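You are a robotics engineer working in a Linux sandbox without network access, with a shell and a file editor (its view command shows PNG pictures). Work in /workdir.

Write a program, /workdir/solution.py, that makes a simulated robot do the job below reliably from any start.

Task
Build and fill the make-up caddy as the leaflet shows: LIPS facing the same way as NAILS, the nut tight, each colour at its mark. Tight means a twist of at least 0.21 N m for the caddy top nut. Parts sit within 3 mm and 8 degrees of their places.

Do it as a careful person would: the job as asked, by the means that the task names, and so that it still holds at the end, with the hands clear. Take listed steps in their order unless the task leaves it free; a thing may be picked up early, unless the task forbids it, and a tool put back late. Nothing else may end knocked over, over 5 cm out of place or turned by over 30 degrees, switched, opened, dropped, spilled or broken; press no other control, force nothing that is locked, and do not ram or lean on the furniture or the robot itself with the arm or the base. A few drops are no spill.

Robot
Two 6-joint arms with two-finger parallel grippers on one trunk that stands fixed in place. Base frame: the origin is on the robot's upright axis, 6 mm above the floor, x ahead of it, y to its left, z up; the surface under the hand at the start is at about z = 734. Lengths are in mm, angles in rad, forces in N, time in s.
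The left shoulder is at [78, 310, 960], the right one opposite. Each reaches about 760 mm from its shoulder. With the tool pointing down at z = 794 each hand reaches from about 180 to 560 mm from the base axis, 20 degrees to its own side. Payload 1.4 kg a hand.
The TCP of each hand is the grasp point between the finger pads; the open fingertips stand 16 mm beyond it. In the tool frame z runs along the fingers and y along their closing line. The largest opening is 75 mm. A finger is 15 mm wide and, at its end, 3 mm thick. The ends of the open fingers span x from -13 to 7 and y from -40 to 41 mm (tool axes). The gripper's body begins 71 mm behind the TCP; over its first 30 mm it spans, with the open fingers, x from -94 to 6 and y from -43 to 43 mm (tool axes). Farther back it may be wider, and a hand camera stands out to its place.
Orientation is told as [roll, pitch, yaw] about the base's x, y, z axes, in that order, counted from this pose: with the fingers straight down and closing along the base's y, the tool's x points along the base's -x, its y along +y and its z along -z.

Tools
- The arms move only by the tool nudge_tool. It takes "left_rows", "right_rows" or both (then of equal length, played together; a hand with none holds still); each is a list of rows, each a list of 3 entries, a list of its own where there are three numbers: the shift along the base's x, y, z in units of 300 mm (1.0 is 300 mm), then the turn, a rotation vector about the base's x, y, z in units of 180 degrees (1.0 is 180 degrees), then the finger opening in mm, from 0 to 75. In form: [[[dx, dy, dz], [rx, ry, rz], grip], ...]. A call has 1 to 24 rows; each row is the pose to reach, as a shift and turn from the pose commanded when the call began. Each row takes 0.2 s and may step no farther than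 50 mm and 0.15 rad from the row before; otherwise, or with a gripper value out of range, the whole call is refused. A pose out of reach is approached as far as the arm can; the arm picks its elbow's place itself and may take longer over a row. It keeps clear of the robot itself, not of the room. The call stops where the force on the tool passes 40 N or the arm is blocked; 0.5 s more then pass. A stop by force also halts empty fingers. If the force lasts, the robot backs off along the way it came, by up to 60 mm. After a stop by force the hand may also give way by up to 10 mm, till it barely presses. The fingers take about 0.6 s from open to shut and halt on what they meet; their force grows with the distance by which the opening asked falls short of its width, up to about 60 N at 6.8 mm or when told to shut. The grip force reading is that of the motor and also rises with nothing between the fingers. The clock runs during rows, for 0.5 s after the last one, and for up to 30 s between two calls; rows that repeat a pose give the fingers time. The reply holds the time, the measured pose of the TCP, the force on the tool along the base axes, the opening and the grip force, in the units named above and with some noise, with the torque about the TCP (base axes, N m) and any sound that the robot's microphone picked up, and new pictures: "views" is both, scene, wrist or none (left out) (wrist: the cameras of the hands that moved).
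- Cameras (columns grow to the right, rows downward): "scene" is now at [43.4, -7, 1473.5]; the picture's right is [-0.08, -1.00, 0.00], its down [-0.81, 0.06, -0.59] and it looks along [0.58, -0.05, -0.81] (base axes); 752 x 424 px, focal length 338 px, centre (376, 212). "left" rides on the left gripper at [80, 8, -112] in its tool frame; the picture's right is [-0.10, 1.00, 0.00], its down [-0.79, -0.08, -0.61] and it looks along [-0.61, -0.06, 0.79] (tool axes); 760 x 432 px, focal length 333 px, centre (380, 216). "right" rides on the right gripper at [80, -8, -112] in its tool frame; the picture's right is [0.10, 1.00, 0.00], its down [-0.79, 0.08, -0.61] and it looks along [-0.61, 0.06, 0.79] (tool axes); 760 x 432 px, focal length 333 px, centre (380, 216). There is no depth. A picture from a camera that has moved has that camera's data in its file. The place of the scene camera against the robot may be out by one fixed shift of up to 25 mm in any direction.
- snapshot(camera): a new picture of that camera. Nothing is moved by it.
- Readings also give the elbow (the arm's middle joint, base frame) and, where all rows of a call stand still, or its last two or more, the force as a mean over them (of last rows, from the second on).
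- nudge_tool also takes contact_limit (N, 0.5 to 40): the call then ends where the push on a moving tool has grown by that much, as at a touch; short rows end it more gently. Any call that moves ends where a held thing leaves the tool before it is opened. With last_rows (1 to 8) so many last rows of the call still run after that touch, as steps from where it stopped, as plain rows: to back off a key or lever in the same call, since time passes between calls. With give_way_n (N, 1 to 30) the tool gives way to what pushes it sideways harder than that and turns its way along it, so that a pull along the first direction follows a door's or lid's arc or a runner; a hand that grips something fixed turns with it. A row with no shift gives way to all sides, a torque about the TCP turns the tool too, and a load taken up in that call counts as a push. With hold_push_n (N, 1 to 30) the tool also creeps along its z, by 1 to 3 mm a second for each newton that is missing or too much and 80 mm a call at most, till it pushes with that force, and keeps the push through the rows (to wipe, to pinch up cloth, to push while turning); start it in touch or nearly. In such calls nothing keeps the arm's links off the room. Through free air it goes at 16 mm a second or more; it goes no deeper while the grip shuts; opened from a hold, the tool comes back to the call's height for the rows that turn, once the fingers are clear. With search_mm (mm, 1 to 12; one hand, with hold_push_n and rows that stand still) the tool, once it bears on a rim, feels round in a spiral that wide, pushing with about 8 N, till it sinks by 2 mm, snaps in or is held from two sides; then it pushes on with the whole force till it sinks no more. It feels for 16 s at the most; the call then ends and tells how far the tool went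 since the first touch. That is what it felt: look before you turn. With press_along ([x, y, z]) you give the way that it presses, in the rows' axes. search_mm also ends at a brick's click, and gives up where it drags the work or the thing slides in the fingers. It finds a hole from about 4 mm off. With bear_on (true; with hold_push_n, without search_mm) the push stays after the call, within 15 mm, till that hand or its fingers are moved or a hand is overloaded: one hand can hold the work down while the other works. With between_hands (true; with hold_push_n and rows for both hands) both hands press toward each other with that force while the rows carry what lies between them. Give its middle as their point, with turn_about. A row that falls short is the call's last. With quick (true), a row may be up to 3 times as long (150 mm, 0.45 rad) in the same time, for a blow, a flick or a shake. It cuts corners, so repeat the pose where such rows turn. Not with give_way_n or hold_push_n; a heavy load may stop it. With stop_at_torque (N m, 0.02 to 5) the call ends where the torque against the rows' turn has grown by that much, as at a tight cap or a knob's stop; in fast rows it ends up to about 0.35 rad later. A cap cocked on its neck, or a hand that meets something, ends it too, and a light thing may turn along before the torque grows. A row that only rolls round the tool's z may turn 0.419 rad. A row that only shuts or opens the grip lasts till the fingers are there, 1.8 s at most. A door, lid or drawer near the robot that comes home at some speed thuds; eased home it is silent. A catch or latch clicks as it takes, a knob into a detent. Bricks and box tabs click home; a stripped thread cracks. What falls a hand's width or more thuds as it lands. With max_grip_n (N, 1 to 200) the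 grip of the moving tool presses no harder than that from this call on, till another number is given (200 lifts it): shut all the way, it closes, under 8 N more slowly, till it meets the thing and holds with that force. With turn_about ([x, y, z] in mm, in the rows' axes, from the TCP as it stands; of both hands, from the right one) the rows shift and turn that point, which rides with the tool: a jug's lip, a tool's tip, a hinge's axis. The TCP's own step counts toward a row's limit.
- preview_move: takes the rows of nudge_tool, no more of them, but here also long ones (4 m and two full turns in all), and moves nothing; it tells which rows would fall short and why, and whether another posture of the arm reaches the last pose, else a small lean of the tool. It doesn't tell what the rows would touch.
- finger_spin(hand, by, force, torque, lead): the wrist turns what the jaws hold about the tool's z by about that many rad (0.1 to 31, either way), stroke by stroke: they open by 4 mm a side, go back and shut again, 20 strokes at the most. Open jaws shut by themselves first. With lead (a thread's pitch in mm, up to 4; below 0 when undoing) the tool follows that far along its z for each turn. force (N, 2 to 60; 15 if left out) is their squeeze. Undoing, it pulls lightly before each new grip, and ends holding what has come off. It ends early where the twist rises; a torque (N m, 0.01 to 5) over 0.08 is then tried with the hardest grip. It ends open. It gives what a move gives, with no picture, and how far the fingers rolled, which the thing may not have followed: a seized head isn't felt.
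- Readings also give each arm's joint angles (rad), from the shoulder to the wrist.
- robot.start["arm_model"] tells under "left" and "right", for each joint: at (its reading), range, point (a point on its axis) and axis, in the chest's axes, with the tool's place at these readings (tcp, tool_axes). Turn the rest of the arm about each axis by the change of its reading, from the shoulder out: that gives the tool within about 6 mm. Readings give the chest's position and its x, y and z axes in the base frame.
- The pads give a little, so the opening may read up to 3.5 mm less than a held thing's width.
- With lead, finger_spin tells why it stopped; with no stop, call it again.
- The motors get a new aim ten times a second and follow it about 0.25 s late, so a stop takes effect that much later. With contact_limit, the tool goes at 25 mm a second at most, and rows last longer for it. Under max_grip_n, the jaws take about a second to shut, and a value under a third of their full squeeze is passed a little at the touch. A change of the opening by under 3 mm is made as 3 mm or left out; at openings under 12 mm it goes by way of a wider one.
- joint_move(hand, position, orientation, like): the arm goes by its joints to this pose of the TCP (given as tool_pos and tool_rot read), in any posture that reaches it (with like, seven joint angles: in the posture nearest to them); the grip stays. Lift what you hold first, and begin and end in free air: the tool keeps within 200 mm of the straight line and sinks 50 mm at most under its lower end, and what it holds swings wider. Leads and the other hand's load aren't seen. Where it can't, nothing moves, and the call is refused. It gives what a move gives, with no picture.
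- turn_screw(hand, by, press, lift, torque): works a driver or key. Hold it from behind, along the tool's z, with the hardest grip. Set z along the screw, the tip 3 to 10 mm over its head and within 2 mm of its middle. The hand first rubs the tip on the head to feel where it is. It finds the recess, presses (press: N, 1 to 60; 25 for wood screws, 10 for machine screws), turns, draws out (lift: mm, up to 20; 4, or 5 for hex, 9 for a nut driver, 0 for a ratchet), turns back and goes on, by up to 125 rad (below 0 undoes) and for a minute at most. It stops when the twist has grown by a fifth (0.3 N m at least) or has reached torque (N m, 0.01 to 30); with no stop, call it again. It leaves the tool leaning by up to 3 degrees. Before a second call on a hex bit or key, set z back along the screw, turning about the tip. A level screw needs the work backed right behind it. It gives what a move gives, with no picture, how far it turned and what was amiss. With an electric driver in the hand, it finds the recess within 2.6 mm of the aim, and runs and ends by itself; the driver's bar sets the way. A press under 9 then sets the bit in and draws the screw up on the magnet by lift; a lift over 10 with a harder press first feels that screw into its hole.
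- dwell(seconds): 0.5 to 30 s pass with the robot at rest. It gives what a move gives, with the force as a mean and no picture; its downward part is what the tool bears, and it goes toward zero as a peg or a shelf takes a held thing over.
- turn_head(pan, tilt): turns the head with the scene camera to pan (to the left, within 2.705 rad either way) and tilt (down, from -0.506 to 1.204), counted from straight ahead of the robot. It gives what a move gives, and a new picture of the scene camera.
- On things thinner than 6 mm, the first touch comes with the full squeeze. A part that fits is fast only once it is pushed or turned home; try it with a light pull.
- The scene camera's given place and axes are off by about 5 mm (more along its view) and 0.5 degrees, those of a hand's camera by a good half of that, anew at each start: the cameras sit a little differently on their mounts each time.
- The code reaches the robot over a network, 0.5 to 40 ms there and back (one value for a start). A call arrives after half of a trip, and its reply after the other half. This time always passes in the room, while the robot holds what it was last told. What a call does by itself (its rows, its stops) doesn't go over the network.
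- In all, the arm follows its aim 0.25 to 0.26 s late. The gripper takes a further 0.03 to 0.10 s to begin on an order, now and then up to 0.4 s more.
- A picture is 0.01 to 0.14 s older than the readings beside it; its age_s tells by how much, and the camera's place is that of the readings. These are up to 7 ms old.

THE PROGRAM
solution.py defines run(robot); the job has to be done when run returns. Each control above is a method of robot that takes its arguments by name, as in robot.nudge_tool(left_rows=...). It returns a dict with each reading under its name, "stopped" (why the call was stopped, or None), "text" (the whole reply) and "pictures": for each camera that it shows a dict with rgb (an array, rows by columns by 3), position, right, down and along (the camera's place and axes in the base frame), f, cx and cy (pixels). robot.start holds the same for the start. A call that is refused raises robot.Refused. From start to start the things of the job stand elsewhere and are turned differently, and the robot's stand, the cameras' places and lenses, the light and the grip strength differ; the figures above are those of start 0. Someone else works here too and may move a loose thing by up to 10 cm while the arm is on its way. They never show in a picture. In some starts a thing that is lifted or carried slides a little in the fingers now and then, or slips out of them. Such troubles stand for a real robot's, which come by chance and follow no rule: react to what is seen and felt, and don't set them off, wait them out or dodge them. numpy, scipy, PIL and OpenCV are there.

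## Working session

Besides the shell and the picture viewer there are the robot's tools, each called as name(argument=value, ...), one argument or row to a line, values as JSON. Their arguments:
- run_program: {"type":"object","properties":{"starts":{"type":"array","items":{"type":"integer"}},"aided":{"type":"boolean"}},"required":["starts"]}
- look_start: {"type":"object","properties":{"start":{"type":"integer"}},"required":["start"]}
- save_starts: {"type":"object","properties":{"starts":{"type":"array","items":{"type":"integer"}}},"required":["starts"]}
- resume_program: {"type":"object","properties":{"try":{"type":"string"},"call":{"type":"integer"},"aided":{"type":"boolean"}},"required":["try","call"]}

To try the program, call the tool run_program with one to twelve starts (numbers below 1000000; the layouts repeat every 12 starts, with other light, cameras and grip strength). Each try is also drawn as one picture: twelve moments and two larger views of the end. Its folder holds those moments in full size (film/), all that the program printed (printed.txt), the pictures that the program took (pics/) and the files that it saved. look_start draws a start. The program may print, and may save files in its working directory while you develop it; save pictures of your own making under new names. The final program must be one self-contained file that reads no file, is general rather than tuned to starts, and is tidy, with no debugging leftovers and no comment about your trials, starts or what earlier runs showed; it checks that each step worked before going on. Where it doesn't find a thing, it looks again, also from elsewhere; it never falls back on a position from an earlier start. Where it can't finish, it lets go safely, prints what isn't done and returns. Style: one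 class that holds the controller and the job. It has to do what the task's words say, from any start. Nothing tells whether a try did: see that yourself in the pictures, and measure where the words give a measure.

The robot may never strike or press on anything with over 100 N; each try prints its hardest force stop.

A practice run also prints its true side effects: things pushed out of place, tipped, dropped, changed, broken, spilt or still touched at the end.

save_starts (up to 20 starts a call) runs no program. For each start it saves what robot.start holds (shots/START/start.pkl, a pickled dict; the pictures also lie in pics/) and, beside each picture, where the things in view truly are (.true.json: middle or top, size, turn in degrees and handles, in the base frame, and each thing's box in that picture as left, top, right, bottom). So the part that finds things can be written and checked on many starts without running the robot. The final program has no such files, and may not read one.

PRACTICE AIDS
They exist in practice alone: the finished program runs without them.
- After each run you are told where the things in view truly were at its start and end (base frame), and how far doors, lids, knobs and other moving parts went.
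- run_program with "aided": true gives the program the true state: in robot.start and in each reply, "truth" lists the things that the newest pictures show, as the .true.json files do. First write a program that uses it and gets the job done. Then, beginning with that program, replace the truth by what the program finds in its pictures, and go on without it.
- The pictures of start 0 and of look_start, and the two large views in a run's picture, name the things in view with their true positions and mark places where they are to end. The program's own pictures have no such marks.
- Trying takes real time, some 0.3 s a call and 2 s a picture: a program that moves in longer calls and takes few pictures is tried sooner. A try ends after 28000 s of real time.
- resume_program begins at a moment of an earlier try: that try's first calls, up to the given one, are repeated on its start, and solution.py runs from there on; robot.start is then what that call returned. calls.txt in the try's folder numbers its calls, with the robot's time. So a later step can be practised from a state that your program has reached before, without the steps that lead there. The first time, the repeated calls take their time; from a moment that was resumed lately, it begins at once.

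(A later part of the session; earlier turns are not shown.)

```bash
cd /workdir/dev/src; cat p1.py p2.py
```

```text
"""Builds and fills the make-up caddy.

Known outlines are fitted to the pictures. One Kalman filter holds the poses of the things
together with the errors of the arms and cameras, so every look also calibrates the robot.
The base is drawn within reach of both hands; then the parts go in, in the leaflet's order.
Poses are 4 x 4 matrices, twists are [shift, rotation vector]; mm, rad, N.
"""
import math
from functools import lru_cache
from itertools import product
from types import SimpleNamespace as Record

import cv2
import numpy as np
from scipy.linalg import block_diag
from scipy.optimize import linear_sum_assignment
from scipy.spatial.transform import Rotation

# ---------------------------------------------------------------- poses

X, Y, Z = 0, 1, 2
UP = np.array([0.0, 0.0, 1.0])
IDENTITY = np.eye(4)
DOWN = np.diag([-1.0, 1.0, -1.0, 1.0])
DEG = math.pi / 180
QUARTER = math.pi / 2
norm = np.linalg.norm


def unit(v):
    return v / np.maximum(norm(v, axis=-1, keepdims=True), 1e-12)


def wrap(angle, period=2 * math.pi):
    return (angle + period / 2) % period - period / 2


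def shift(x=0.0, y=0.0, z=0.0):
    pose = np.eye(4)
    pose[:3, 3] = x, y, z
    return pose


def turn(axis, angle):
    pose = np.eye(4)
    i, j = (axis + 1) % 3, (axis + 2) % 3
    pose[i, i] = pose[j, j] = math.cos(angle)
    pose[j, i], pose[i, j] = math.sin(angle), -math.sin(angle)
    return pose


def from_twist(twist):
    """The pose of a twist, or the poses of an array of them."""
    twist = np.array(twist, float)
    pose = np.tile(IDENTITY, twist.shape[:-1] + (1, 1))
    pose[..., :3, :3] = Rotation.from_rotvec(twist[..., 3:]).as_matrix()
    pose[..., :3, 3] = twist[..., :3]
    return pose


def to_twist(pose):
    return np.r_[pose[:3, 3], Rotation.from_matrix(pose[:3, :3]).as_rotvec()]


def turn_about(point, rotation):
    return from_twist(np.r_[point, rotation]) @ shift(*-np.asarray(point))


def inverse(pose):
    result = np.eye(4)
    result[:3, :3] = pose[:3, :3].T
    result[:3, 3] = -pose[:3, 3] @ pose[:3, :3]
    return result


def apply(pose, points):
    return points @ pose[:3, :3].T + pose[:3, 3]


def adjoint(pose):
    """Carries a small twist from a pose's own axes into its parent's."""
    result = np.zeros((6, 6))
    result[:3, :3] = result[3:, 3:] = pose[:3, :3]
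    result[:3, 3:] = np.cross(pose[:3, 3], pose[:3, :3].T).T
    return result


def yaw_of(pose):
    return math.atan2(pose[1, 0], pose[0, 0])


def tilt_of(pose):
    return math.acos(min(1.0, max(-1.0, pose[2, 2])))


def spread(sigma, axes=IDENTITY):
    """The covariance of a twist with these deviations in the frame axes."""
    root = adjoint(axes) * sigma
    return root @ root.T


# ---------------------------------------------------------------- the arms
# side is 1 for the left arm and -1 for the right one; poses count from the arm's first joint.

SIDES = {"left": 1, "right": -1}
JOINT_RANGE = np.array([[-2.58, -1.53, 0.42, -1.535, 0.2, -2.059], [3.01, 2.05, 3.0, 1.535, 2.94, 2.059]])
JOINT_STIFFNESS = np.array([80.0, 80.0, 80.0, 12.0, 10.0, 10.0])  # N m / rad
JOINT_FRICTION = np.array([5.0, 11.0, 8.0, 10.0, 10.0, 9.0]) / 1000  # lag behind the command
JOINT_PLAY = np.array([3.0, 0.5, 0.2, 0.5, 1.2, 0.8]) / 1000
JOINT_WOBBLE = np.array([3.0, 2.0, 3.0, 3.0, 4.0, 4.0]) / 1000
JOINT_FLEX = np.array([0.0, 0.7, 0.0, 7.0, 15.0, 5.0]) / 1000  # rad / N m, not in the readings
JOINT_ERROR = np.array([20.0, 10.0, 14.0, 55.0, 30.0, 35.0]) / 1000
LINK_MASS = np.array([0.0, 1.5, 1.0, 0.47, 0.4, 0.7])
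UPPER_ARM, FOREARM, FOREARM_BEND = 264.0, math.hypot(60, 245), math.atan2(60, 245)


def shoulder_pose(side):
    return shift(60, 300 * side, 960)


def arm_chain(side, q):
    """The tool's pose, and a point on and the direction of each joint's axis."""
    links = (((0, 0, 0), Z, -side), ((20, 0, 0), Y, 1), ((0, 0, UPPER_ARM), Y, 1),
             ((-60, 0, 245), Y, 1), ((0, 0, 74), X, -side), ((0, 0, 0), Y, 1))
    pose, points, axes = IDENTITY, [], []
    for (offset, axis, sense), angle in zip(links, q):
        pose = pose @ shift(*offset) @ turn(axis, sense * angle)
        points.append(pose[:3, 3])
        axes.append(sense * pose[:3, axis])
    return pose @ shift(44, -166.3 * side) @ turn(X, side * QUARTER), np.array(points), np.array(axes)


def arm_jacobian(side, q):
    _, points, axes = arm_chain(side, q)
    return np.c_[np.cross(points, axes), axes].T


def arm_joints(side, pose):
    """The joint angles for a tool pose, or None if it is too far."""
    wrist = pose[:3, 3] - 44 * pose[:3, X] - 166.3 * pose[:3, Z]
    heading = math.atan2(wrist[Y], wrist[X])
    local = turn(Z, -heading) @ pose
    swing = math.acos(min(1.0, max(-1.0, -side * local[Y, Z])))
    pitch = math.atan2(local[X, Z], local[Z, Z]) % (2 * math.pi)
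    out = math.hypot(wrist[X], wrist[Y]) - 20 - 74 * math.sin(pitch)
    up = wrist[Z] - 74 * math.cos(pitch)
    cosine = (out ** 2 + up ** 2 - UPPER_ARM ** 2 - FOREARM ** 2) / (2 * UPPER_ARM * FOREARM)
    if abs(cosine) > 1:
        return None
    bend = math.acos(cosine)
    shoulder = math.atan2(out, up) - math.atan2(FOREARM * math.sin(bend), UPPER_ARM + FOREARM * cosine)
    elbow = bend + FOREARM_BEND
    x = (turn(X, side * swing) @ turn(Y, -pitch) @ local)[:3, X]
    return np.array([-side * heading, shoulder, elbow, pitch - shoulder - elbow, swing,
                     math.atan2(-x[Z], x[X])])


def arm_sag(side, q):
    """How far the arm's weight bends each joint beyond its reading."""
    tool, points, axes = arm_chain(side, q)
    centres = np.vstack([(points[:-1] + points[1:]) / 2, apply(tool, np.array([-34, 0, -96]))])
    outer = np.triu(np.ones((6, 6))) * LINK_MASS
    lever = outer @ centres - outer.sum(1)[:, None] * points
    return JOINT_FLEX * 9.81e-3 * (lever[:, X] * axes[:, Y] - lever[:, Y] * axes[:, X])


def read_joints(reply, name):
    """The joint readings, sharpened by the finer readings of the tool's and the elbow's place."""
    side = SIDES[name]
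    q = np.array(reply[name + "_joint angles"], float)[[0, 1, 3, 4, 5, 6]]
    tool, points, axes = arm_chain(side, q)
    origin = shoulder_pose(side)[:3, 3]
    rotation = Rotation.from_euler("xyz", reply[name + "_tool_rot"]).as_matrix() @ DOWN[:3, :3]
    slope = np.vstack([np.eye(6) / 0.001, np.cross(axes, tool[:3, 3] - points).T / 0.1, axes.T / 0.001,
                       np.cross(axes, points[2] - points).T * (np.arange(6) < 2) / 0.1])
    miss = np.r_[np.zeros(6), (reply[name + "_tool_pos"] - origin - tool[:3, 3]) / 0.1,
                 Rotation.from_matrix(rotation @ tool[:3, :3].T).as_rotvec() / 0.001,
                 (reply[name + "_elbow"] - origin - points[2]) / 0.1]
    return q + np.linalg.lstsq(slope, miss, rcond=None)[0]


def pointing(point, yaw, tilt=0.0):
    """A tool pose at point, its fingers tilted from straight down toward the heading yaw."""
    return shift(*point) @ turn(Z, yaw) @ turn(Y, -tilt) @ DOWN


def camera_pose(picture):
    pose = shift(*picture["position"])
    u, _, v = np.linalg.svd(np.array([picture["right"], picture["down"], picture["along"]]).T)
    pose[:3, :3] = u @ v
    return pose


def finger_section(z):
    """A finger's back edge (its front edge is at x = 7) and its thickness at this z of the tool."""
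    return (np.interp(z, [-60, -36, 0, 16], [-94, -51, -18.5, -4]),
            np.interp(z, [-56, -12, 16], [27, 7.6, 3]))


@lru_cache(maxsize=None)
def hand_balls(side, gap):
    """The hand as balls [x, y, z, radius] in the tool's frame."""
    balls = []
    for z in (16, 11, 6, 0, -7, -15, -24, -34, -45):
        back, thickness = finger_section(z)
        for x, y, sign in product(np.linspace(back, 7, 2 + int((7 - back) / 10)), (0, thickness), (1, -1)):
            balls.append((x, sign * (gap / 2 + y), z, 0))
    half = max(48, gap / 2 + 27) - 10
    balls += [(x, y, z, 10) for x, y, z in product(np.linspace(-84, -3, 5), np.linspace(-half, half, 6),
                                                   (-62, -80, -98))]
    balls += [(-44, 0, z, 45) for z in (-125, -165)]
    balls += [(89, 8 * side, -123, 22), (60, 8 * side, -135, 16), (30, 8 * side, -130, 16)]
    return np.array(balls)


# ---------------------------------------------------------------- the things
# Each has its origin in the middle of its foot. NAILS and LIPS face -y; a divider's low end is +x.

BASE_TOP, POST_TOP, STUD_TOP = 22.2, 106.5, 123.4
TIER_TOP, TRAY_FLOOR, RAIL_TOP = 17.7, 6.0, 18.0
SLOT_FLOOR, VARNISH_FLOOR, TIER_SEAT, NUT_SEAT, LIPSTICK_FLOOR = 4.2, 8.0, 89.0, 107.0, 5.0
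VARNISH_POCKETS = {"green": (70, 68), "blue": (-70, 68), "yellow": (70, -68), "teal": (-70, -68)}
LIPSTICK_POCKETS = {"brown": (40, 29), "purple": (0, 29), "red": (-40, 29),
                    "orange": (40, -29), "pink": (0, -29), "beige": (-40, -29)}
# Hue and its tolerance in degrees, then the ranges of saturation and of brightness (table = 1).
COLOURS = {"wood": (36, 14, 0.14, 0.85, 0.12, 9), "brass": (42, 14, 0.3, 1.1, 0.1, 9),
           "tray": (205, 180, -1, 0.5, 0.05, 0.72), "green": (120, 35, 0.2, 1.1, 0.08, 9),
           "blue": (222, 18, 0.3, 1.1, 0.08, 9), "yellow": (51, 12, 0.35, 1.1, 0.2, 9),
           "teal": (178, 20, 0.25, 1.1, 0.1, 9), "brown": (15, 14, 0.3, 1.1, 0.06, 0.9),
           "purple": (280, 25, 0.25, 1.1, 0.1, 9), "red": (0, 11, 0.5, 1.1, 0.15, 9),
           "orange": (26, 16, 0.5, 1.1, 0.25, 9), "pink": (335, 17, 0.18, 0.75, 0.25, 9),
           "beige": (29, 16, 0.1, 0.55, 0.3, 9)}
# Hue, saturation and brightness of the lipsticks' sides, which tell the similar ones apart.
LIPSTICK_TINTS = {"brown": (12, 0.62, 0.2), "purple": (276, 0.58, 0.41), "red": (0, 0.74, 0.55),
                  "orange": (18, 0.79, 0.62), "pink": (343, 0.46, 0.75), "beige": (25, 0.4, 0.7)}


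def rectangle(width, depth, x=0.0, y=0.0):
    return np.array([[1, 1], [-1, 1], [-1, -1], [1, -1]]) * [width / 2, depth / 2] + [x, y]


def ring(radius, x=0.0, y=0.0, corners=16):
    angles = np.arange(corners) * 2 * math.pi / corners
    return np.c_[x + radius * np.cos(angles), y + radius * np.sin(angles)]


def rounded(width, depth, radius):
    centres = rectangle(width - 2 * radius, depth - 2 * radius)
    return np.vstack([np.roll(ring(radius, *c), -4 * k, 0)[:5] for k, c in enumerate(centres)])


def level(polygon, z):
    return np.c_[polygon, np.full(len(polygon), z)]


def solid(low, high, bevel=0.0, foot=1.0, painted=True):
    """A convex body between two polygons, grown by bevel; foot weighs the edges of the lower one."""
    low_next, high_next = np.roll(low, -1, 0), np.roll(high, -1, 0)
    sides, up = unit(np.cross(low_next - low, high - low)), unit(high.mean(0) - low.mean(0))
    edges, skin = [], []
    for i, side in enumerate(sides):
        edges += [(low[i], high[i], sides[i - 1], side, bevel, 1.0),
                  (high[i], high_next[i], up, side, bevel, 1.0),
                  (low[i], low_next[i], -up, side, bevel, foot)]
        for a, b in product((0.25, 0.75), (0.2, 0.5, 0.8)) if len(low) < 6 else [(0.5, 0.3 + i % 2 * 0.4)]:
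            below, above = low[i] + a * (low_next[i] - low[i]), high[i] + a * (high_next[i] - high[i])
            skin += [np.r_[below + b * (above - below) + bevel * side, side],
                     np.r_[above + b * (high.mean(0) - above) + bevel * up, up],
                     np.r_[below + b * (low.mean(0) - below) - bevel * up, -up]]
    normals, corners = np.vstack([sides, up, -up]), np.vstack([low, high])
    offsets = (normals * np.vstack([low, high[0], low[0]])).sum(1) + bevel
    body = Record(normals=normals, offsets=offsets, centre=corners.mean(0),
                  radius=norm(corners - corners.mean(0), axis=1).max() + 2 * bevel)
    return edges, skin if painted else [], [body]


def prism(polygon, bottom, top, **options):
    return solid(level(polygon, bottom), level(polygon, top), **options)


def drawing(polygon, z, weight=1.0):
    """A closed line on a top face."""
    points = level(polygon, z)
    return [(a, b, UP, UP, 0.0, weight) for a, b in zip(points, np.roll(points, -1, 0))], [], []


def edge_samples(edges, step):
    rows = []
    for a, b, first, second, bevel, weight in edges:
        count = max(1, int(norm(b - a) / step)) if weight else 0
        rows += [np.r_[a + (b - a) * (i + 0.5) / count, (b - a) / count, first, second, bevel, weight]
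                 for i in range(count)]
    rows = np.array(rows, np.float32)
    cosine = (rows[:, 6:9] * rows[:, 9:12]).sum(1)
    return Record(points=rows[:, :3], along=rows[:, 3:6], first=rows[:, 6:9], second=rows[:, 9:12],
                  bevel=rows[:, 12:13], weight=rows[:, 13], sharp=(cosine < 0.85) | (cosine > 0.9999))


def make_shape(pieces, step, boxes=(), turns=1, spots=()):
    """boxes (x, y, width, depth, bottom, top) bound it; its outline repeats turns times round z."""
    edges, skin, bodies = (sum((piece[k] for piece in pieces), []) for k in range(3))
    fine, skin = edge_samples(edges, step), np.reshape(skin, (-1, 6))
    for body in bodies:
        skin = skin[((skin[:, :3] + 3 * skin[:, 3:]) @ body.normals.T - body.offsets).max(1) > 1]
    low, high = (fine.points - fine.bevel).min(0), (fine.points + fine.bevel).max(0)
    boxes = np.array([(x, y, (a + b) / 2, w / 2, d / 2, (b - a) / 2) for x, y, w, d, a, b in boxes])
    return Record(fine=fine, coarse=edge_samples(edges, 3.5 * step), skin=skin,
                  bodies=bodies, boxes=boxes, turns=turns, spots=spots, size=float(norm(high - low)),
                  centre=bodies[0].centre if bodies else (low + high) / 2)


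def base_shape():
    spots = [(colour, (np.sign(x) * 33.63, np.sign(y) * 73.5, BASE_TOP))
             for colour, (x, y) in VARNISH_POCKETS.items()]
    pieces = [prism(rounded(210, 200, 11.8), 2.6, BASE_TOP, foot=0.3),
              prism(rectangle(8.2, 8.2), BASE_TOP, POST_TOP - 1.9, bevel=1.9, foot=0, painted=False),
              prism(ring(3.85, corners=12), POST_TOP, STUD_TOP, foot=0, painted=False)]
    pieces += [drawing(rectangle(31.29, 31.29, *at), BASE_TOP) for at in VARNISH_POCKETS.values()]
    pieces += [drawing(ring(8, *at[:2], corners=12), BASE_TOP, 0.5) for _, at in spots]
    for at in (50, -50):
        pieces += [drawing(rectangle(72.8, 6.55, x=at), BASE_TOP), drawing(rectangle(6.55, 72.8, y=at), BASE_TOP)]
    return make_shape(pieces, 5, [(0, 0, 210, 200, 0, BASE_TOP), (0, 0, 12, 12, 0, STUD_TOP)], 4, spots)


def tier_shape():
    spots = [(colour, (x, np.sign(y) * 44.7, TIER_TOP)) for colour, (x, y) in LIPSTICK_POCKETS.items()]
    pieces = [prism(rounded(120.7, 100.5, 8.5), 0.33, TIER_TOP, foot=0.5),
              drawing(rectangle(12.23, 12.23), TIER_TOP)]
    pieces += [drawing(rectangle(20.67, 20.67, *at), TIER_TOP) for at in LIPSTICK_POCKETS.values()]
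    pieces += [drawing(rectangle(21.5, 5.7, *at[:2]), TIER_TOP, 0.2) for _, at in spots]
    return make_shape(pieces, 3.3, [(0, 0, 120, 100, 0, 18)], 2, spots)


def divider_shape():
    face = np.array([[-35, 0, 1], [35, 0, 1], [35, 0, 39.27], [-3.1, 0, 83.7], [-35, 0, 83.7]])
    steps = [(-17, 0, 38, 6, 0, 85), (7, 0, 10, 6, 0, 76), (18, 0, 12, 6, 0, 64), (30, 0, 12, 6, 0, 50)]
    return make_shape([solid(face + [0, 2.22, 0], face - [0, 2.22, 0], bevel=0.97)], 2.5, steps)


def varnish_shape():
    return make_shape([prism(rectangle(23.6, 23.6), 3.2, 37.2, bevel=3.2),
                       solid(level(ring(8.25), 42), level(ring(7), 74.07), foot=0.5, painted=False)],
                      2.2, [(0, 0, 30, 30, 0, 41), (0, 0, 15, 15, 0, 74)], 4)


def lipstick_shape():
    return make_shape([prism(rectangle(16.6, 16.6), 1.7, 72.7, bevel=1.7, foot=0.5)], 2.2,
                      [(0, 0, 20, 20, 0, 74.4)], 4)


def nut_shape():
    return make_shape([prism(ring(13.3, corners=24), 4.4, 23.85, bevel=0.56, foot=0.5)], 2.5,
                      [(0, 0, 26, 26, 0, 24.4)], 24)


def tray_shape(width=229, depth=270):
    boxes = [(0, 0, width, depth, 0, TRAY_FLOOR)]
    for sign in (1, -1):
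        boxes += [(sign * (width / 2 - 4), 0, 8, depth, 0, 14), (0, sign * (depth / 2 - 4), width, 8, 0, 14)]
    edges, skin, _ = prism(rounded(width, depth, 14), 2, 13)
    return make_shape([(edges, [point for point in skin if point[5] > 0.9], [])], 6, boxes, 2)


def finger_shape(gap, camera_y):
    """The edges of the fingers that the hand's camera sees."""
    front = np.array([[6.54, 3.45, 12], [6.62, 5, 3], [6.48, 6.5, -5], [6.86, 7.61, -12], [6.86, 10.59, -19],
                      [6.9, 14.32, -28], [6.95, 17.63, -36], [6.88, 21.06, -44]])
    back = np.array([[-9.5, 0, 10], [-18.31, 0.08, 0], [-29.51, 0.94, -12], [-40.42, 1.68, -24],
                     [-50.21, 2.18, -36]])
    tip = np.array([[7, 0.2, 15.05], [7, 2.2, 15.05]])
    edges = []
    for sign in (1, -1):
        for line, weight in ((front, 1), (tip, 3), (back, gap / 2 - sign * camera_y > 8)):
            line = (line + [0, gap / 2, 0]) * [1, sign, 1]
            edges += [(a, b, -UP, -UP, 0.0, weight) for a, b in zip(line, line[1:])]
    shape = make_shape([(edges, [], [])], 2.5)
    shape.coarse = shape.fine
    return shape


@lru_cache(maxsize=None)
def grasps(kind):
    """The ways to hold a thing: the tool's pose in its frame, the width, the opening to come with, a cost."""
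    quarters = range(0, 360, 90)
    if kind == "base":
        table = [((0, 0, z), yaw, tilt, 12, 40, (z - 55) / 25 + abs(tilt - 15) / 40)
                 for z, yaw, tilt in product((55, 75, 104), quarters, range(0, 61, 10))]
    elif kind == "divider":
        table = [((x, 0, z), yaw, tilt, 6.2, 24, abs(x + 12) / 20 + abs(tilt - 15) / 25)
                 for (x, z), yaw, tilt in product(((-20, 71), (-12, 70), (-4, 68), (5, 60)), (0, 180), range(0, 46, 5))]
    elif kind == "varnish":
        table = [((0, 0, 61), yaw, tilt, 15, 42, abs(tilt - 20) / 20)
                 for yaw, tilt in product(range(0, 360, 10), range(10, 61, 5))]
    elif kind == "lipstick":
        table = [((0, 0, 59), yaw, tilt, 20, 40, abs(tilt - 25) / 20) for yaw, tilt in product(quarters, range(10, 61, 5))]
    elif kind == "nut":
        table = [((0, 0, 23), yaw, tilt, 27.5, 52, tilt / 8) for yaw, tilt in product(range(0, 360, 15), range(0, 41, 5))]
    else:
        walls = [(0, 0, 90, 37.4, 0), (0, 29, 0, 59.4, 0.7), (0, -29, 0, 59.4, 0.7), (40, 0, 90, 37.4, 3), (-40, 0, 90, 37.4, 3)]
        return [Record(pose=pointing((x, y, TIER_TOP - 7), (across + yaw) * DEG, tilt * DEG) @ shift(-0.5, 0, -15),
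                       width=width, opening=width + 14, cost=cost + abs(tilt - 15) / 20)
                for (x, y, across, width, cost), yaw, tilt in product(walls, (90, 270), range(0, 56, 5))]
    return [Record(pose=pointing(point, yaw * DEG, tilt * DEG) @ shift(0 if kind == "nut" else 4), width=width,
                   opening=opening, cost=cost) for point, yaw, tilt, width, opening, cost in table]
```

```bash
cd /workdir/dev/src; cat p3.py
```

```text
# ---------------------------------------------------------------- pictures
# Here all poses are in the camera's frame. A blocker is a (pose, shape) that may hide something.

DIRECTIONS = 8
DEPTH_CELL = 3
GOOD_FIT, SURE_FIT = 0.52, 0.68


def make_view(picture):
    rgb = np.asarray(picture["rgb"], np.float32)[..., :3]
    soft = cv2.GaussianBlur(rgb, (0, 0), 1.0)
    some = soft[::4, ::4].reshape(-1, 3) + 1
    pale = some[(some.min(1) > 0.72 * some.max(1)) & (some.max(1) > 90) & (some.max(1) < 250)]
    pale = pale[np.argsort(-pale[:, 1])[:len(pale) // 3]]
    white = np.median(pale, axis=0) if len(pale) > 100 else np.full(3, 200, np.float32)
    covered = np.ones(rgb.shape[:2], np.uint8)
    covered[3:-3, 3:-3] = 0
    return Record(f=float(picture["f"]), centre=np.array([picture["cx"], picture["cy"]], np.float32) - 0.5,
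                  rgb=cv2.GaussianBlur(rgb, (0, 0), 0.6), soft=soft, white=white, covered=covered,
                  distances=None, colours={})


def project(view, points):
    return points[..., :2] / np.maximum(points[..., 2:], 1) * view.f + view.centre


def project_along(view, points, along):
    z = np.maximum(points[..., 2:], 1)
    return (along[..., :2] - points[..., :2] / z * along[..., 2:]) * (view.f / z)


def pixel_index(view, pixels):
    rows, columns = view.covered.shape
    return (np.clip(pixels[..., 1] + 0.5, 0, rows - 1).astype(int),
            np.clip(pixels[..., 0] + 0.5, 0, columns - 1).astype(int))


def pixel_rays(view, rows, columns):
    return np.c_[(np.c_[columns.ravel(), rows.ravel()] - view.centre) / view.f, np.ones(rows.size)]


def cover_hand(view, tool, gap):
    """Marks the pixels that the hand itself fills."""
    half = max(48, gap / 2 + 27)
    parts = [list(product((7, -60), (half, -half), (-52, -100)))]
    for sign, levels in product((1, -1), ((15.5, -12), (-12, -56))):
        parts.append([(x, sign * (gap / 2 + y), z) for z in levels
                      for x, y in ((7, 0), (7, finger_section(z)[1]), (max(finger_section(z)[0], -70), 0))])
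    mask = np.zeros_like(view.covered)
    for part in parts:
        pixels = project(view, apply(tool, np.array(part, float)))
        cv2.fillConvexPoly(mask, cv2.convexHull(pixels.round().astype(np.int32)), 1)
    view.covered |= cv2.dilate(mask, np.ones((7, 7), np.uint8))


def cover_balls(view, pose, balls):
    for centre, radius in zip(apply(pose, balls[:, :3]), balls[:, 3]):
        if centre[Z] > 2 * radius:
            across = np.linalg.svd(centre[None])[2][1:]
            cv2.fillConvexPoly(view.covered, project(view, centre + ring(radius) @ across).astype(np.int32), 1)


def colour_map(view, colour):
    """How well each pixel matches a colour, from 0 to 1. Glare gives one half."""
    if colour not in view.colours:
        hue, tolerance, pale, deep, dark, bright = COLOURS[colour]
        typical = cv2.cvtColor(np.float32([[[hue, max(pale + deep, 0) / 2, 1]]]), cv2.COLOR_HSV2RGB)
        rgb, burnt = view.soft / view.white, view.soft > 240
        unburnt = np.clip(typical * np.maximum.reduce(cv2.split(rgb / typical))[..., None], rgb, 1.4 * rgb)
        match = 0.5 * (np.minimum.reduce(cv2.split(view.soft / np.minimum(view.white + 5, 228))) > 1)
        for h, s, v in (cv2.split(cv2.cvtColor(image, cv2.COLOR_RGB2HSV))
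                        for image in (rgb, np.where(burnt, unburnt, rgb))):
            inside = np.minimum.reduce([(tolerance - np.abs(wrap(h - hue, 360))) / 6, (s - pale) / 0.08,
                                        (deep - s) / 0.1, (v - dark) / 0.05, (bright - v) / 0.1])
            match = np.clip(inside + 0.5, match, 1)
        view.colours[colour] = match
    return view.colours[colour]


def edge_distances(view):
    """For each direction, every pixel's distance to the nearest edge that runs that way."""
    if view.distances is None:
        slopes = [cv2.Sobel(view.soft, cv2.CV_32F, *order) for order in ((1, 0), (0, 1))]
        channel = (slopes[0] ** 2 + slopes[1] ** 2).argmax(2)[..., None]
        dx, dy = (np.take_along_axis(slope, channel, 2)[..., 0] for slope in slopes)
        edges = cv2.Canny(dx.astype(np.int16), dy.astype(np.int16), 20, 40, L2gradient=True) > 0
        direction = np.arctan2(dx, -dy) * DIRECTIONS / math.pi
        view.distances = np.array([
            cv2.distanceTransform((~edges | (np.abs(wrap(direction - k, DIRECTIONS)) > 1)).astype(np.uint8),
                                  cv2.DIST_L2, 3) for k in range(DIRECTIONS)])
    return view.distances


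def first_hit(blockers, rays):
    """The multiple of each ray at which it first meets a blocker."""
    nearest, directions = np.full(len(rays), np.inf), unit(rays)
    for pose, shape in blockers:
        eye = inverse(pose)[:3, 3]
        for body in shape.bodies:
            centre = apply(pose, body.centre)
            near = np.flatnonzero(centre @ centre - (directions @ centre) ** 2 < body.radius ** 2)
            if len(near):
                rate = rays[near] @ (pose[:3, :3] @ body.normals.T) + 1e-12
                crossing = (body.offsets - body.normals @ eye) / rate
                enter, leave = np.where(rate < 0, crossing, 0).max(1), np.where(rate > 0, crossing, np.inf).min(1)
                nearest[near] = np.minimum(nearest[near], np.where(enter < leave, enter, np.inf))
    return nearest


def depth_map(view, blockers):
    """How far each pixel sees before it meets a blocker or the hand."""
    height, width = view.covered.shape
    rows, columns = np.mgrid[1:height + 1:DEPTH_CELL, 1:width + 1:DEPTH_CELL]
    depth = first_hit(blockers, pixel_rays(view, rows, columns)).reshape(rows.shape)
    depth = depth.repeat(DEPTH_CELL, 0).repeat(DEPTH_CELL, 1)[:height, :width]
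    return np.where(view.covered, -np.inf, depth)


def rate_poses(view, shape, colour, poses, scale, depth):
    """How well many poses agree with the edges (to within scale pixels) and the colour."""
    edges, skin, rates = shape.coarse, shape.skin.astype(np.float32), []
    corners = edges.points + edges.bevel * unit(edges.first + edges.second)
    for batch in np.array_split(poses.astype(np.float32), 1 + len(poses) // 300):
        axes, places = batch[:, :3, :3].transpose(0, 2, 1), batch[:, None, :3, 3]
        eyes = -(axes * places).sum(2)
        first, second = (eyes @ n.T > (edges.points * n).sum(1) for n in (edges.first, edges.second))
        points = corners @ axes + places
        along = project_along(view, points, edges.along @ axes)
        weight = ((first ^ second) | (first & edges.sharp)) * edges.weight * np.hypot(along[..., 0], along[..., 1])
        direction = np.rint(np.arctan2(along[..., 1], along[..., 0]) * (DIRECTIONS / math.pi)).astype(int)
        index = pixel_index(view, project(view, points))
        match = 1 / (1 + (edge_distances(view)[(direction % DIRECTIONS,) + index] / scale) ** 2)
        rate = (weight * np.where(points[..., Z] < depth[index] + 3, match, 0.35)).sum(1) / (weight.sum(1) + 1e-6)
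        if colour:
            points = skin[:, :3] @ axes + places
            index = pixel_index(view, project(view, points))
            weight = np.maximum(eyes @ skin[:, 3:].T - (skin[:, :3] * skin[:, 3:]).sum(1), 0)
            match = np.where(points[..., Z] < depth[index] + 3, colour_map(view, colour)[index], 0.5)
            rate += 0.5 * (weight * match).sum(1) / (weight.sum(1) + 1e-6)
        rates.append(rate)
    return np.concatenate(rates)


def pixel_slopes(view, pose, points, normals):
    """How far points of a shape move along normals of the picture for a twist of the shape."""
    seen = apply(pose, points)
    z = np.maximum(seen[:, 2:], 20)
    slope = view.f * np.c_[normals / z, -(normals * seen[:, :2]).sum(1, keepdims=True) / z ** 2] @ pose[:3, :3]
    return np.c_[slope, np.cross(points, slope)]


def outline(view, shape, pose, blockers=()):
    """The edge points of a shape that the camera sees, and what share of all of them these are."""
    edges = shape.fine
    sight = unit(inverse(pose)[:3, 3] - edges.points)
    first, second = (sight * edges.first).sum(1), (sight * edges.second).sum(1)
    rim = first * second < 0
    outward, across = unit(edges.first + edges.second), unit(np.cross(sight, edges.along))
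    across *= np.sign((across * outward).sum(1, keepdims=True))
    points = edges.points + edges.bevel * np.where(rim[:, None], across, outward)
    keep = rim | ((np.minimum(first, second) > 0.12) & edges.sharp)
    weight = (edges.weight * np.where(rim | (edges.bevel[:, 0] == 0), 1, 0.1))[keep]
    points = points[keep]
    seen = apply(pose, points)
    pixels, along = project(view, seen), project_along(view, seen, edges.along[keep] @ pose[:3, :3].T)
    keep = (seen[:, Z] > 20) & (view.covered[pixel_index(view, pixels)] == 0)
    keep[keep] = first_hit(blockers, seen[keep]) > 0.99
    length = norm(along[keep], axis=1)
    return Record(points=points[keep], pixels=pixels[keep], normals=unit(along[keep])[:, ::-1] * [1, -1],
                  weight=weight[keep] * np.minimum(length / 4, 1), length=weight[keep] @ length,
                  share=weight[keep].sum() / (weight.sum() + 1e-6))


def edge_peaks(view, line, reach):
    """The offsets and strengths of the three strongest edges across each point of an outline."""
    steps = np.arange(-reach - 1, reach + 1.01, 0.5)
    profile = 0
    for aside in (-1.5, 0, 1.5):
        start = line.pixels + aside * line.normals[:, ::-1] * [1, -1]
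        at = (start[:, None] + steps[:, None] * line.normals[:, None]).astype(np.float32)
        profile = profile + cv2.remap(view.rgb, at, None, cv2.INTER_CUBIC, borderMode=cv2.BORDER_REPLICATE) / 3
    slope = norm(profile[:, 2:] - profile[:, :-2], axis=2)
    before, here, after = slope[:, :-2], slope[:, 1:-1], slope[:, 2:]
    strength = np.where((here >= before) & (here > after) & (here > 6), here, 0)
    offset = steps[2:-2] + np.clip(0.25 * (before - after) / np.minimum(before - 2 * here + after, -1e-6), -1, 1)
    best = np.argsort(-strength, axis=1)[:, :3]
    return np.take_along_axis(offset, best, 1), np.minimum(np.take_along_axis(strength, best, 1) / 20, 1)


def visible_skin(view, shape, pose, blockers):
    """The pixels of a shape's painted faces, with weights."""
    points = apply(pose, shape.skin[:, :3])
    index = pixel_index(view, project(view, points))
    facing = -(unit(points) * (shape.skin[:, 3:] @ pose[:3, :3].T)).sum(1)
    return index, np.maximum(facing - 0.1, 0) * (view.covered[index] == 0) * (first_hit(blockers, points) > 0.99)


def refine(view, shape, colour, expected, prior, pose, blockers):
    """Draws a shape from pose onto the nearest edges. Gives None if too little of it shows."""
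    stiffness = np.linalg.inv(prior)
    for scales in ((2.5, 2.0, 1.5), (1.2, 1.0, 0.8), (0.6, 0.6, 0.6)):
        line = outline(view, shape, pose, blockers)
        if line.length < 30:
            return None
        offsets, strengths = edge_peaks(view, line, round(2 * scales[0] + 1))
        for scale in scales:
            moved = ((project(view, apply(pose, line.points)) - line.pixels) * line.normals).sum(1)
            pull = strengths / (1 + ((offsets - moved[:, None]) / scale) ** 2) ** 2
            pick = np.arange(len(pull)), pull.argmax(1)
            miss, weight = offsets[pick] - moved, line.weight * pull[pick] / 0.35 ** 2
            slopes = pixel_slopes(view, pose, line.points, line.normals)
            information = slopes.T @ (slopes * weight[:, None])
            force = slopes.T @ (weight * miss) - stiffness @ to_twist(inverse(expected) @ pose)
            pose = pose @ from_twist(np.linalg.solve(information + stiffness, force))
    twist = to_twist(inverse(expected) @ pose)
    edges = line.weight @ (np.minimum(2 * strengths[pick], 1) / (1 + (miss / 0.9) ** 4)) / line.weight.sum()
    paint = 1.0
    if colour:
        index, weight = visible_skin(view, shape, pose, blockers)
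        paint = (weight @ colour_map(view, colour)[index] + 0.3) / (weight.sum() + 0.5)
    surprise = math.sqrt(twist @ stiffness @ twist)
    return Record(pose=pose, twist=twist, information=information, edges=edges, paint=paint, share=line.share,
                  length=line.length, surprise=surprise,
                  quality=edges - max(0.0, 0.55 - paint) - 0.004 * surprise ** 2)


def fit_shape(view, shape, colour, expected, prior, blockers, depth=None):
    """The best fit near the expected pose; a wide prior is first searched with a swarm of poses."""
    line = outline(view, shape, expected, blockers)
    if line.length < 30:
        return None
    slopes = pixel_slopes(view, expected, line.points, line.normals)
    metric, stiffness = slopes.T @ slopes / len(slopes), np.linalg.inv(prior)
    scale = math.sqrt(np.trace(metric @ prior))
    starts = [np.zeros(6)]
    if scale > 1.5:
        random = np.random.default_rng(0)
        depth = depth_map(view, blockers) if depth is None else depth
        swarm = random.standard_normal((int(min(120 * scale, 3000)), 6)) @ np.linalg.cholesky(prior).T * 1.3
        scale = min(max(scale / 3, 2.0), 12.0)
        while True:
            rates = rate_poses(view, shape, colour, expected @ from_twist(swarm), scale, depth)
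            swarm = swarm[np.argsort(0.003 * ((swarm @ stiffness) * swarm).sum(1) - rates)]
            if scale < 1.2:
                break
            jitter = np.linalg.cholesky(np.linalg.inv(3 * stiffness + 3 * metric / scale ** 2))
            swarm = np.vstack([swarm[:25], swarm[:25].repeat(14, 0) + random.standard_normal((350, 6)) @ jitter.T])
            scale *= 0.75
        while len(swarm) and len(starts) < 3:
            starts.append(swarm[0])
            apart = swarm - swarm[0]
            swarm = swarm[((apart @ metric) * apart).sum(1) > 2.5 ** 2]
    fits = [refine(view, shape, colour, expected, prior, expected @ from_twist(start), blockers) for start in starts]
    return max(filter(None, fits), key=lambda fit: fit.quality, default=None)


def spot_match(view, shape, pose):
    """How many of a shape's colour marks show their colour."""
    return sum(colour_map(view, colour)[pixel_index(view, project(view, apply(pose, np.array(at))))]
               for colour, at in shape.spots if colour in ("green", "blue", "teal", "purple", "red", "pink"))
```

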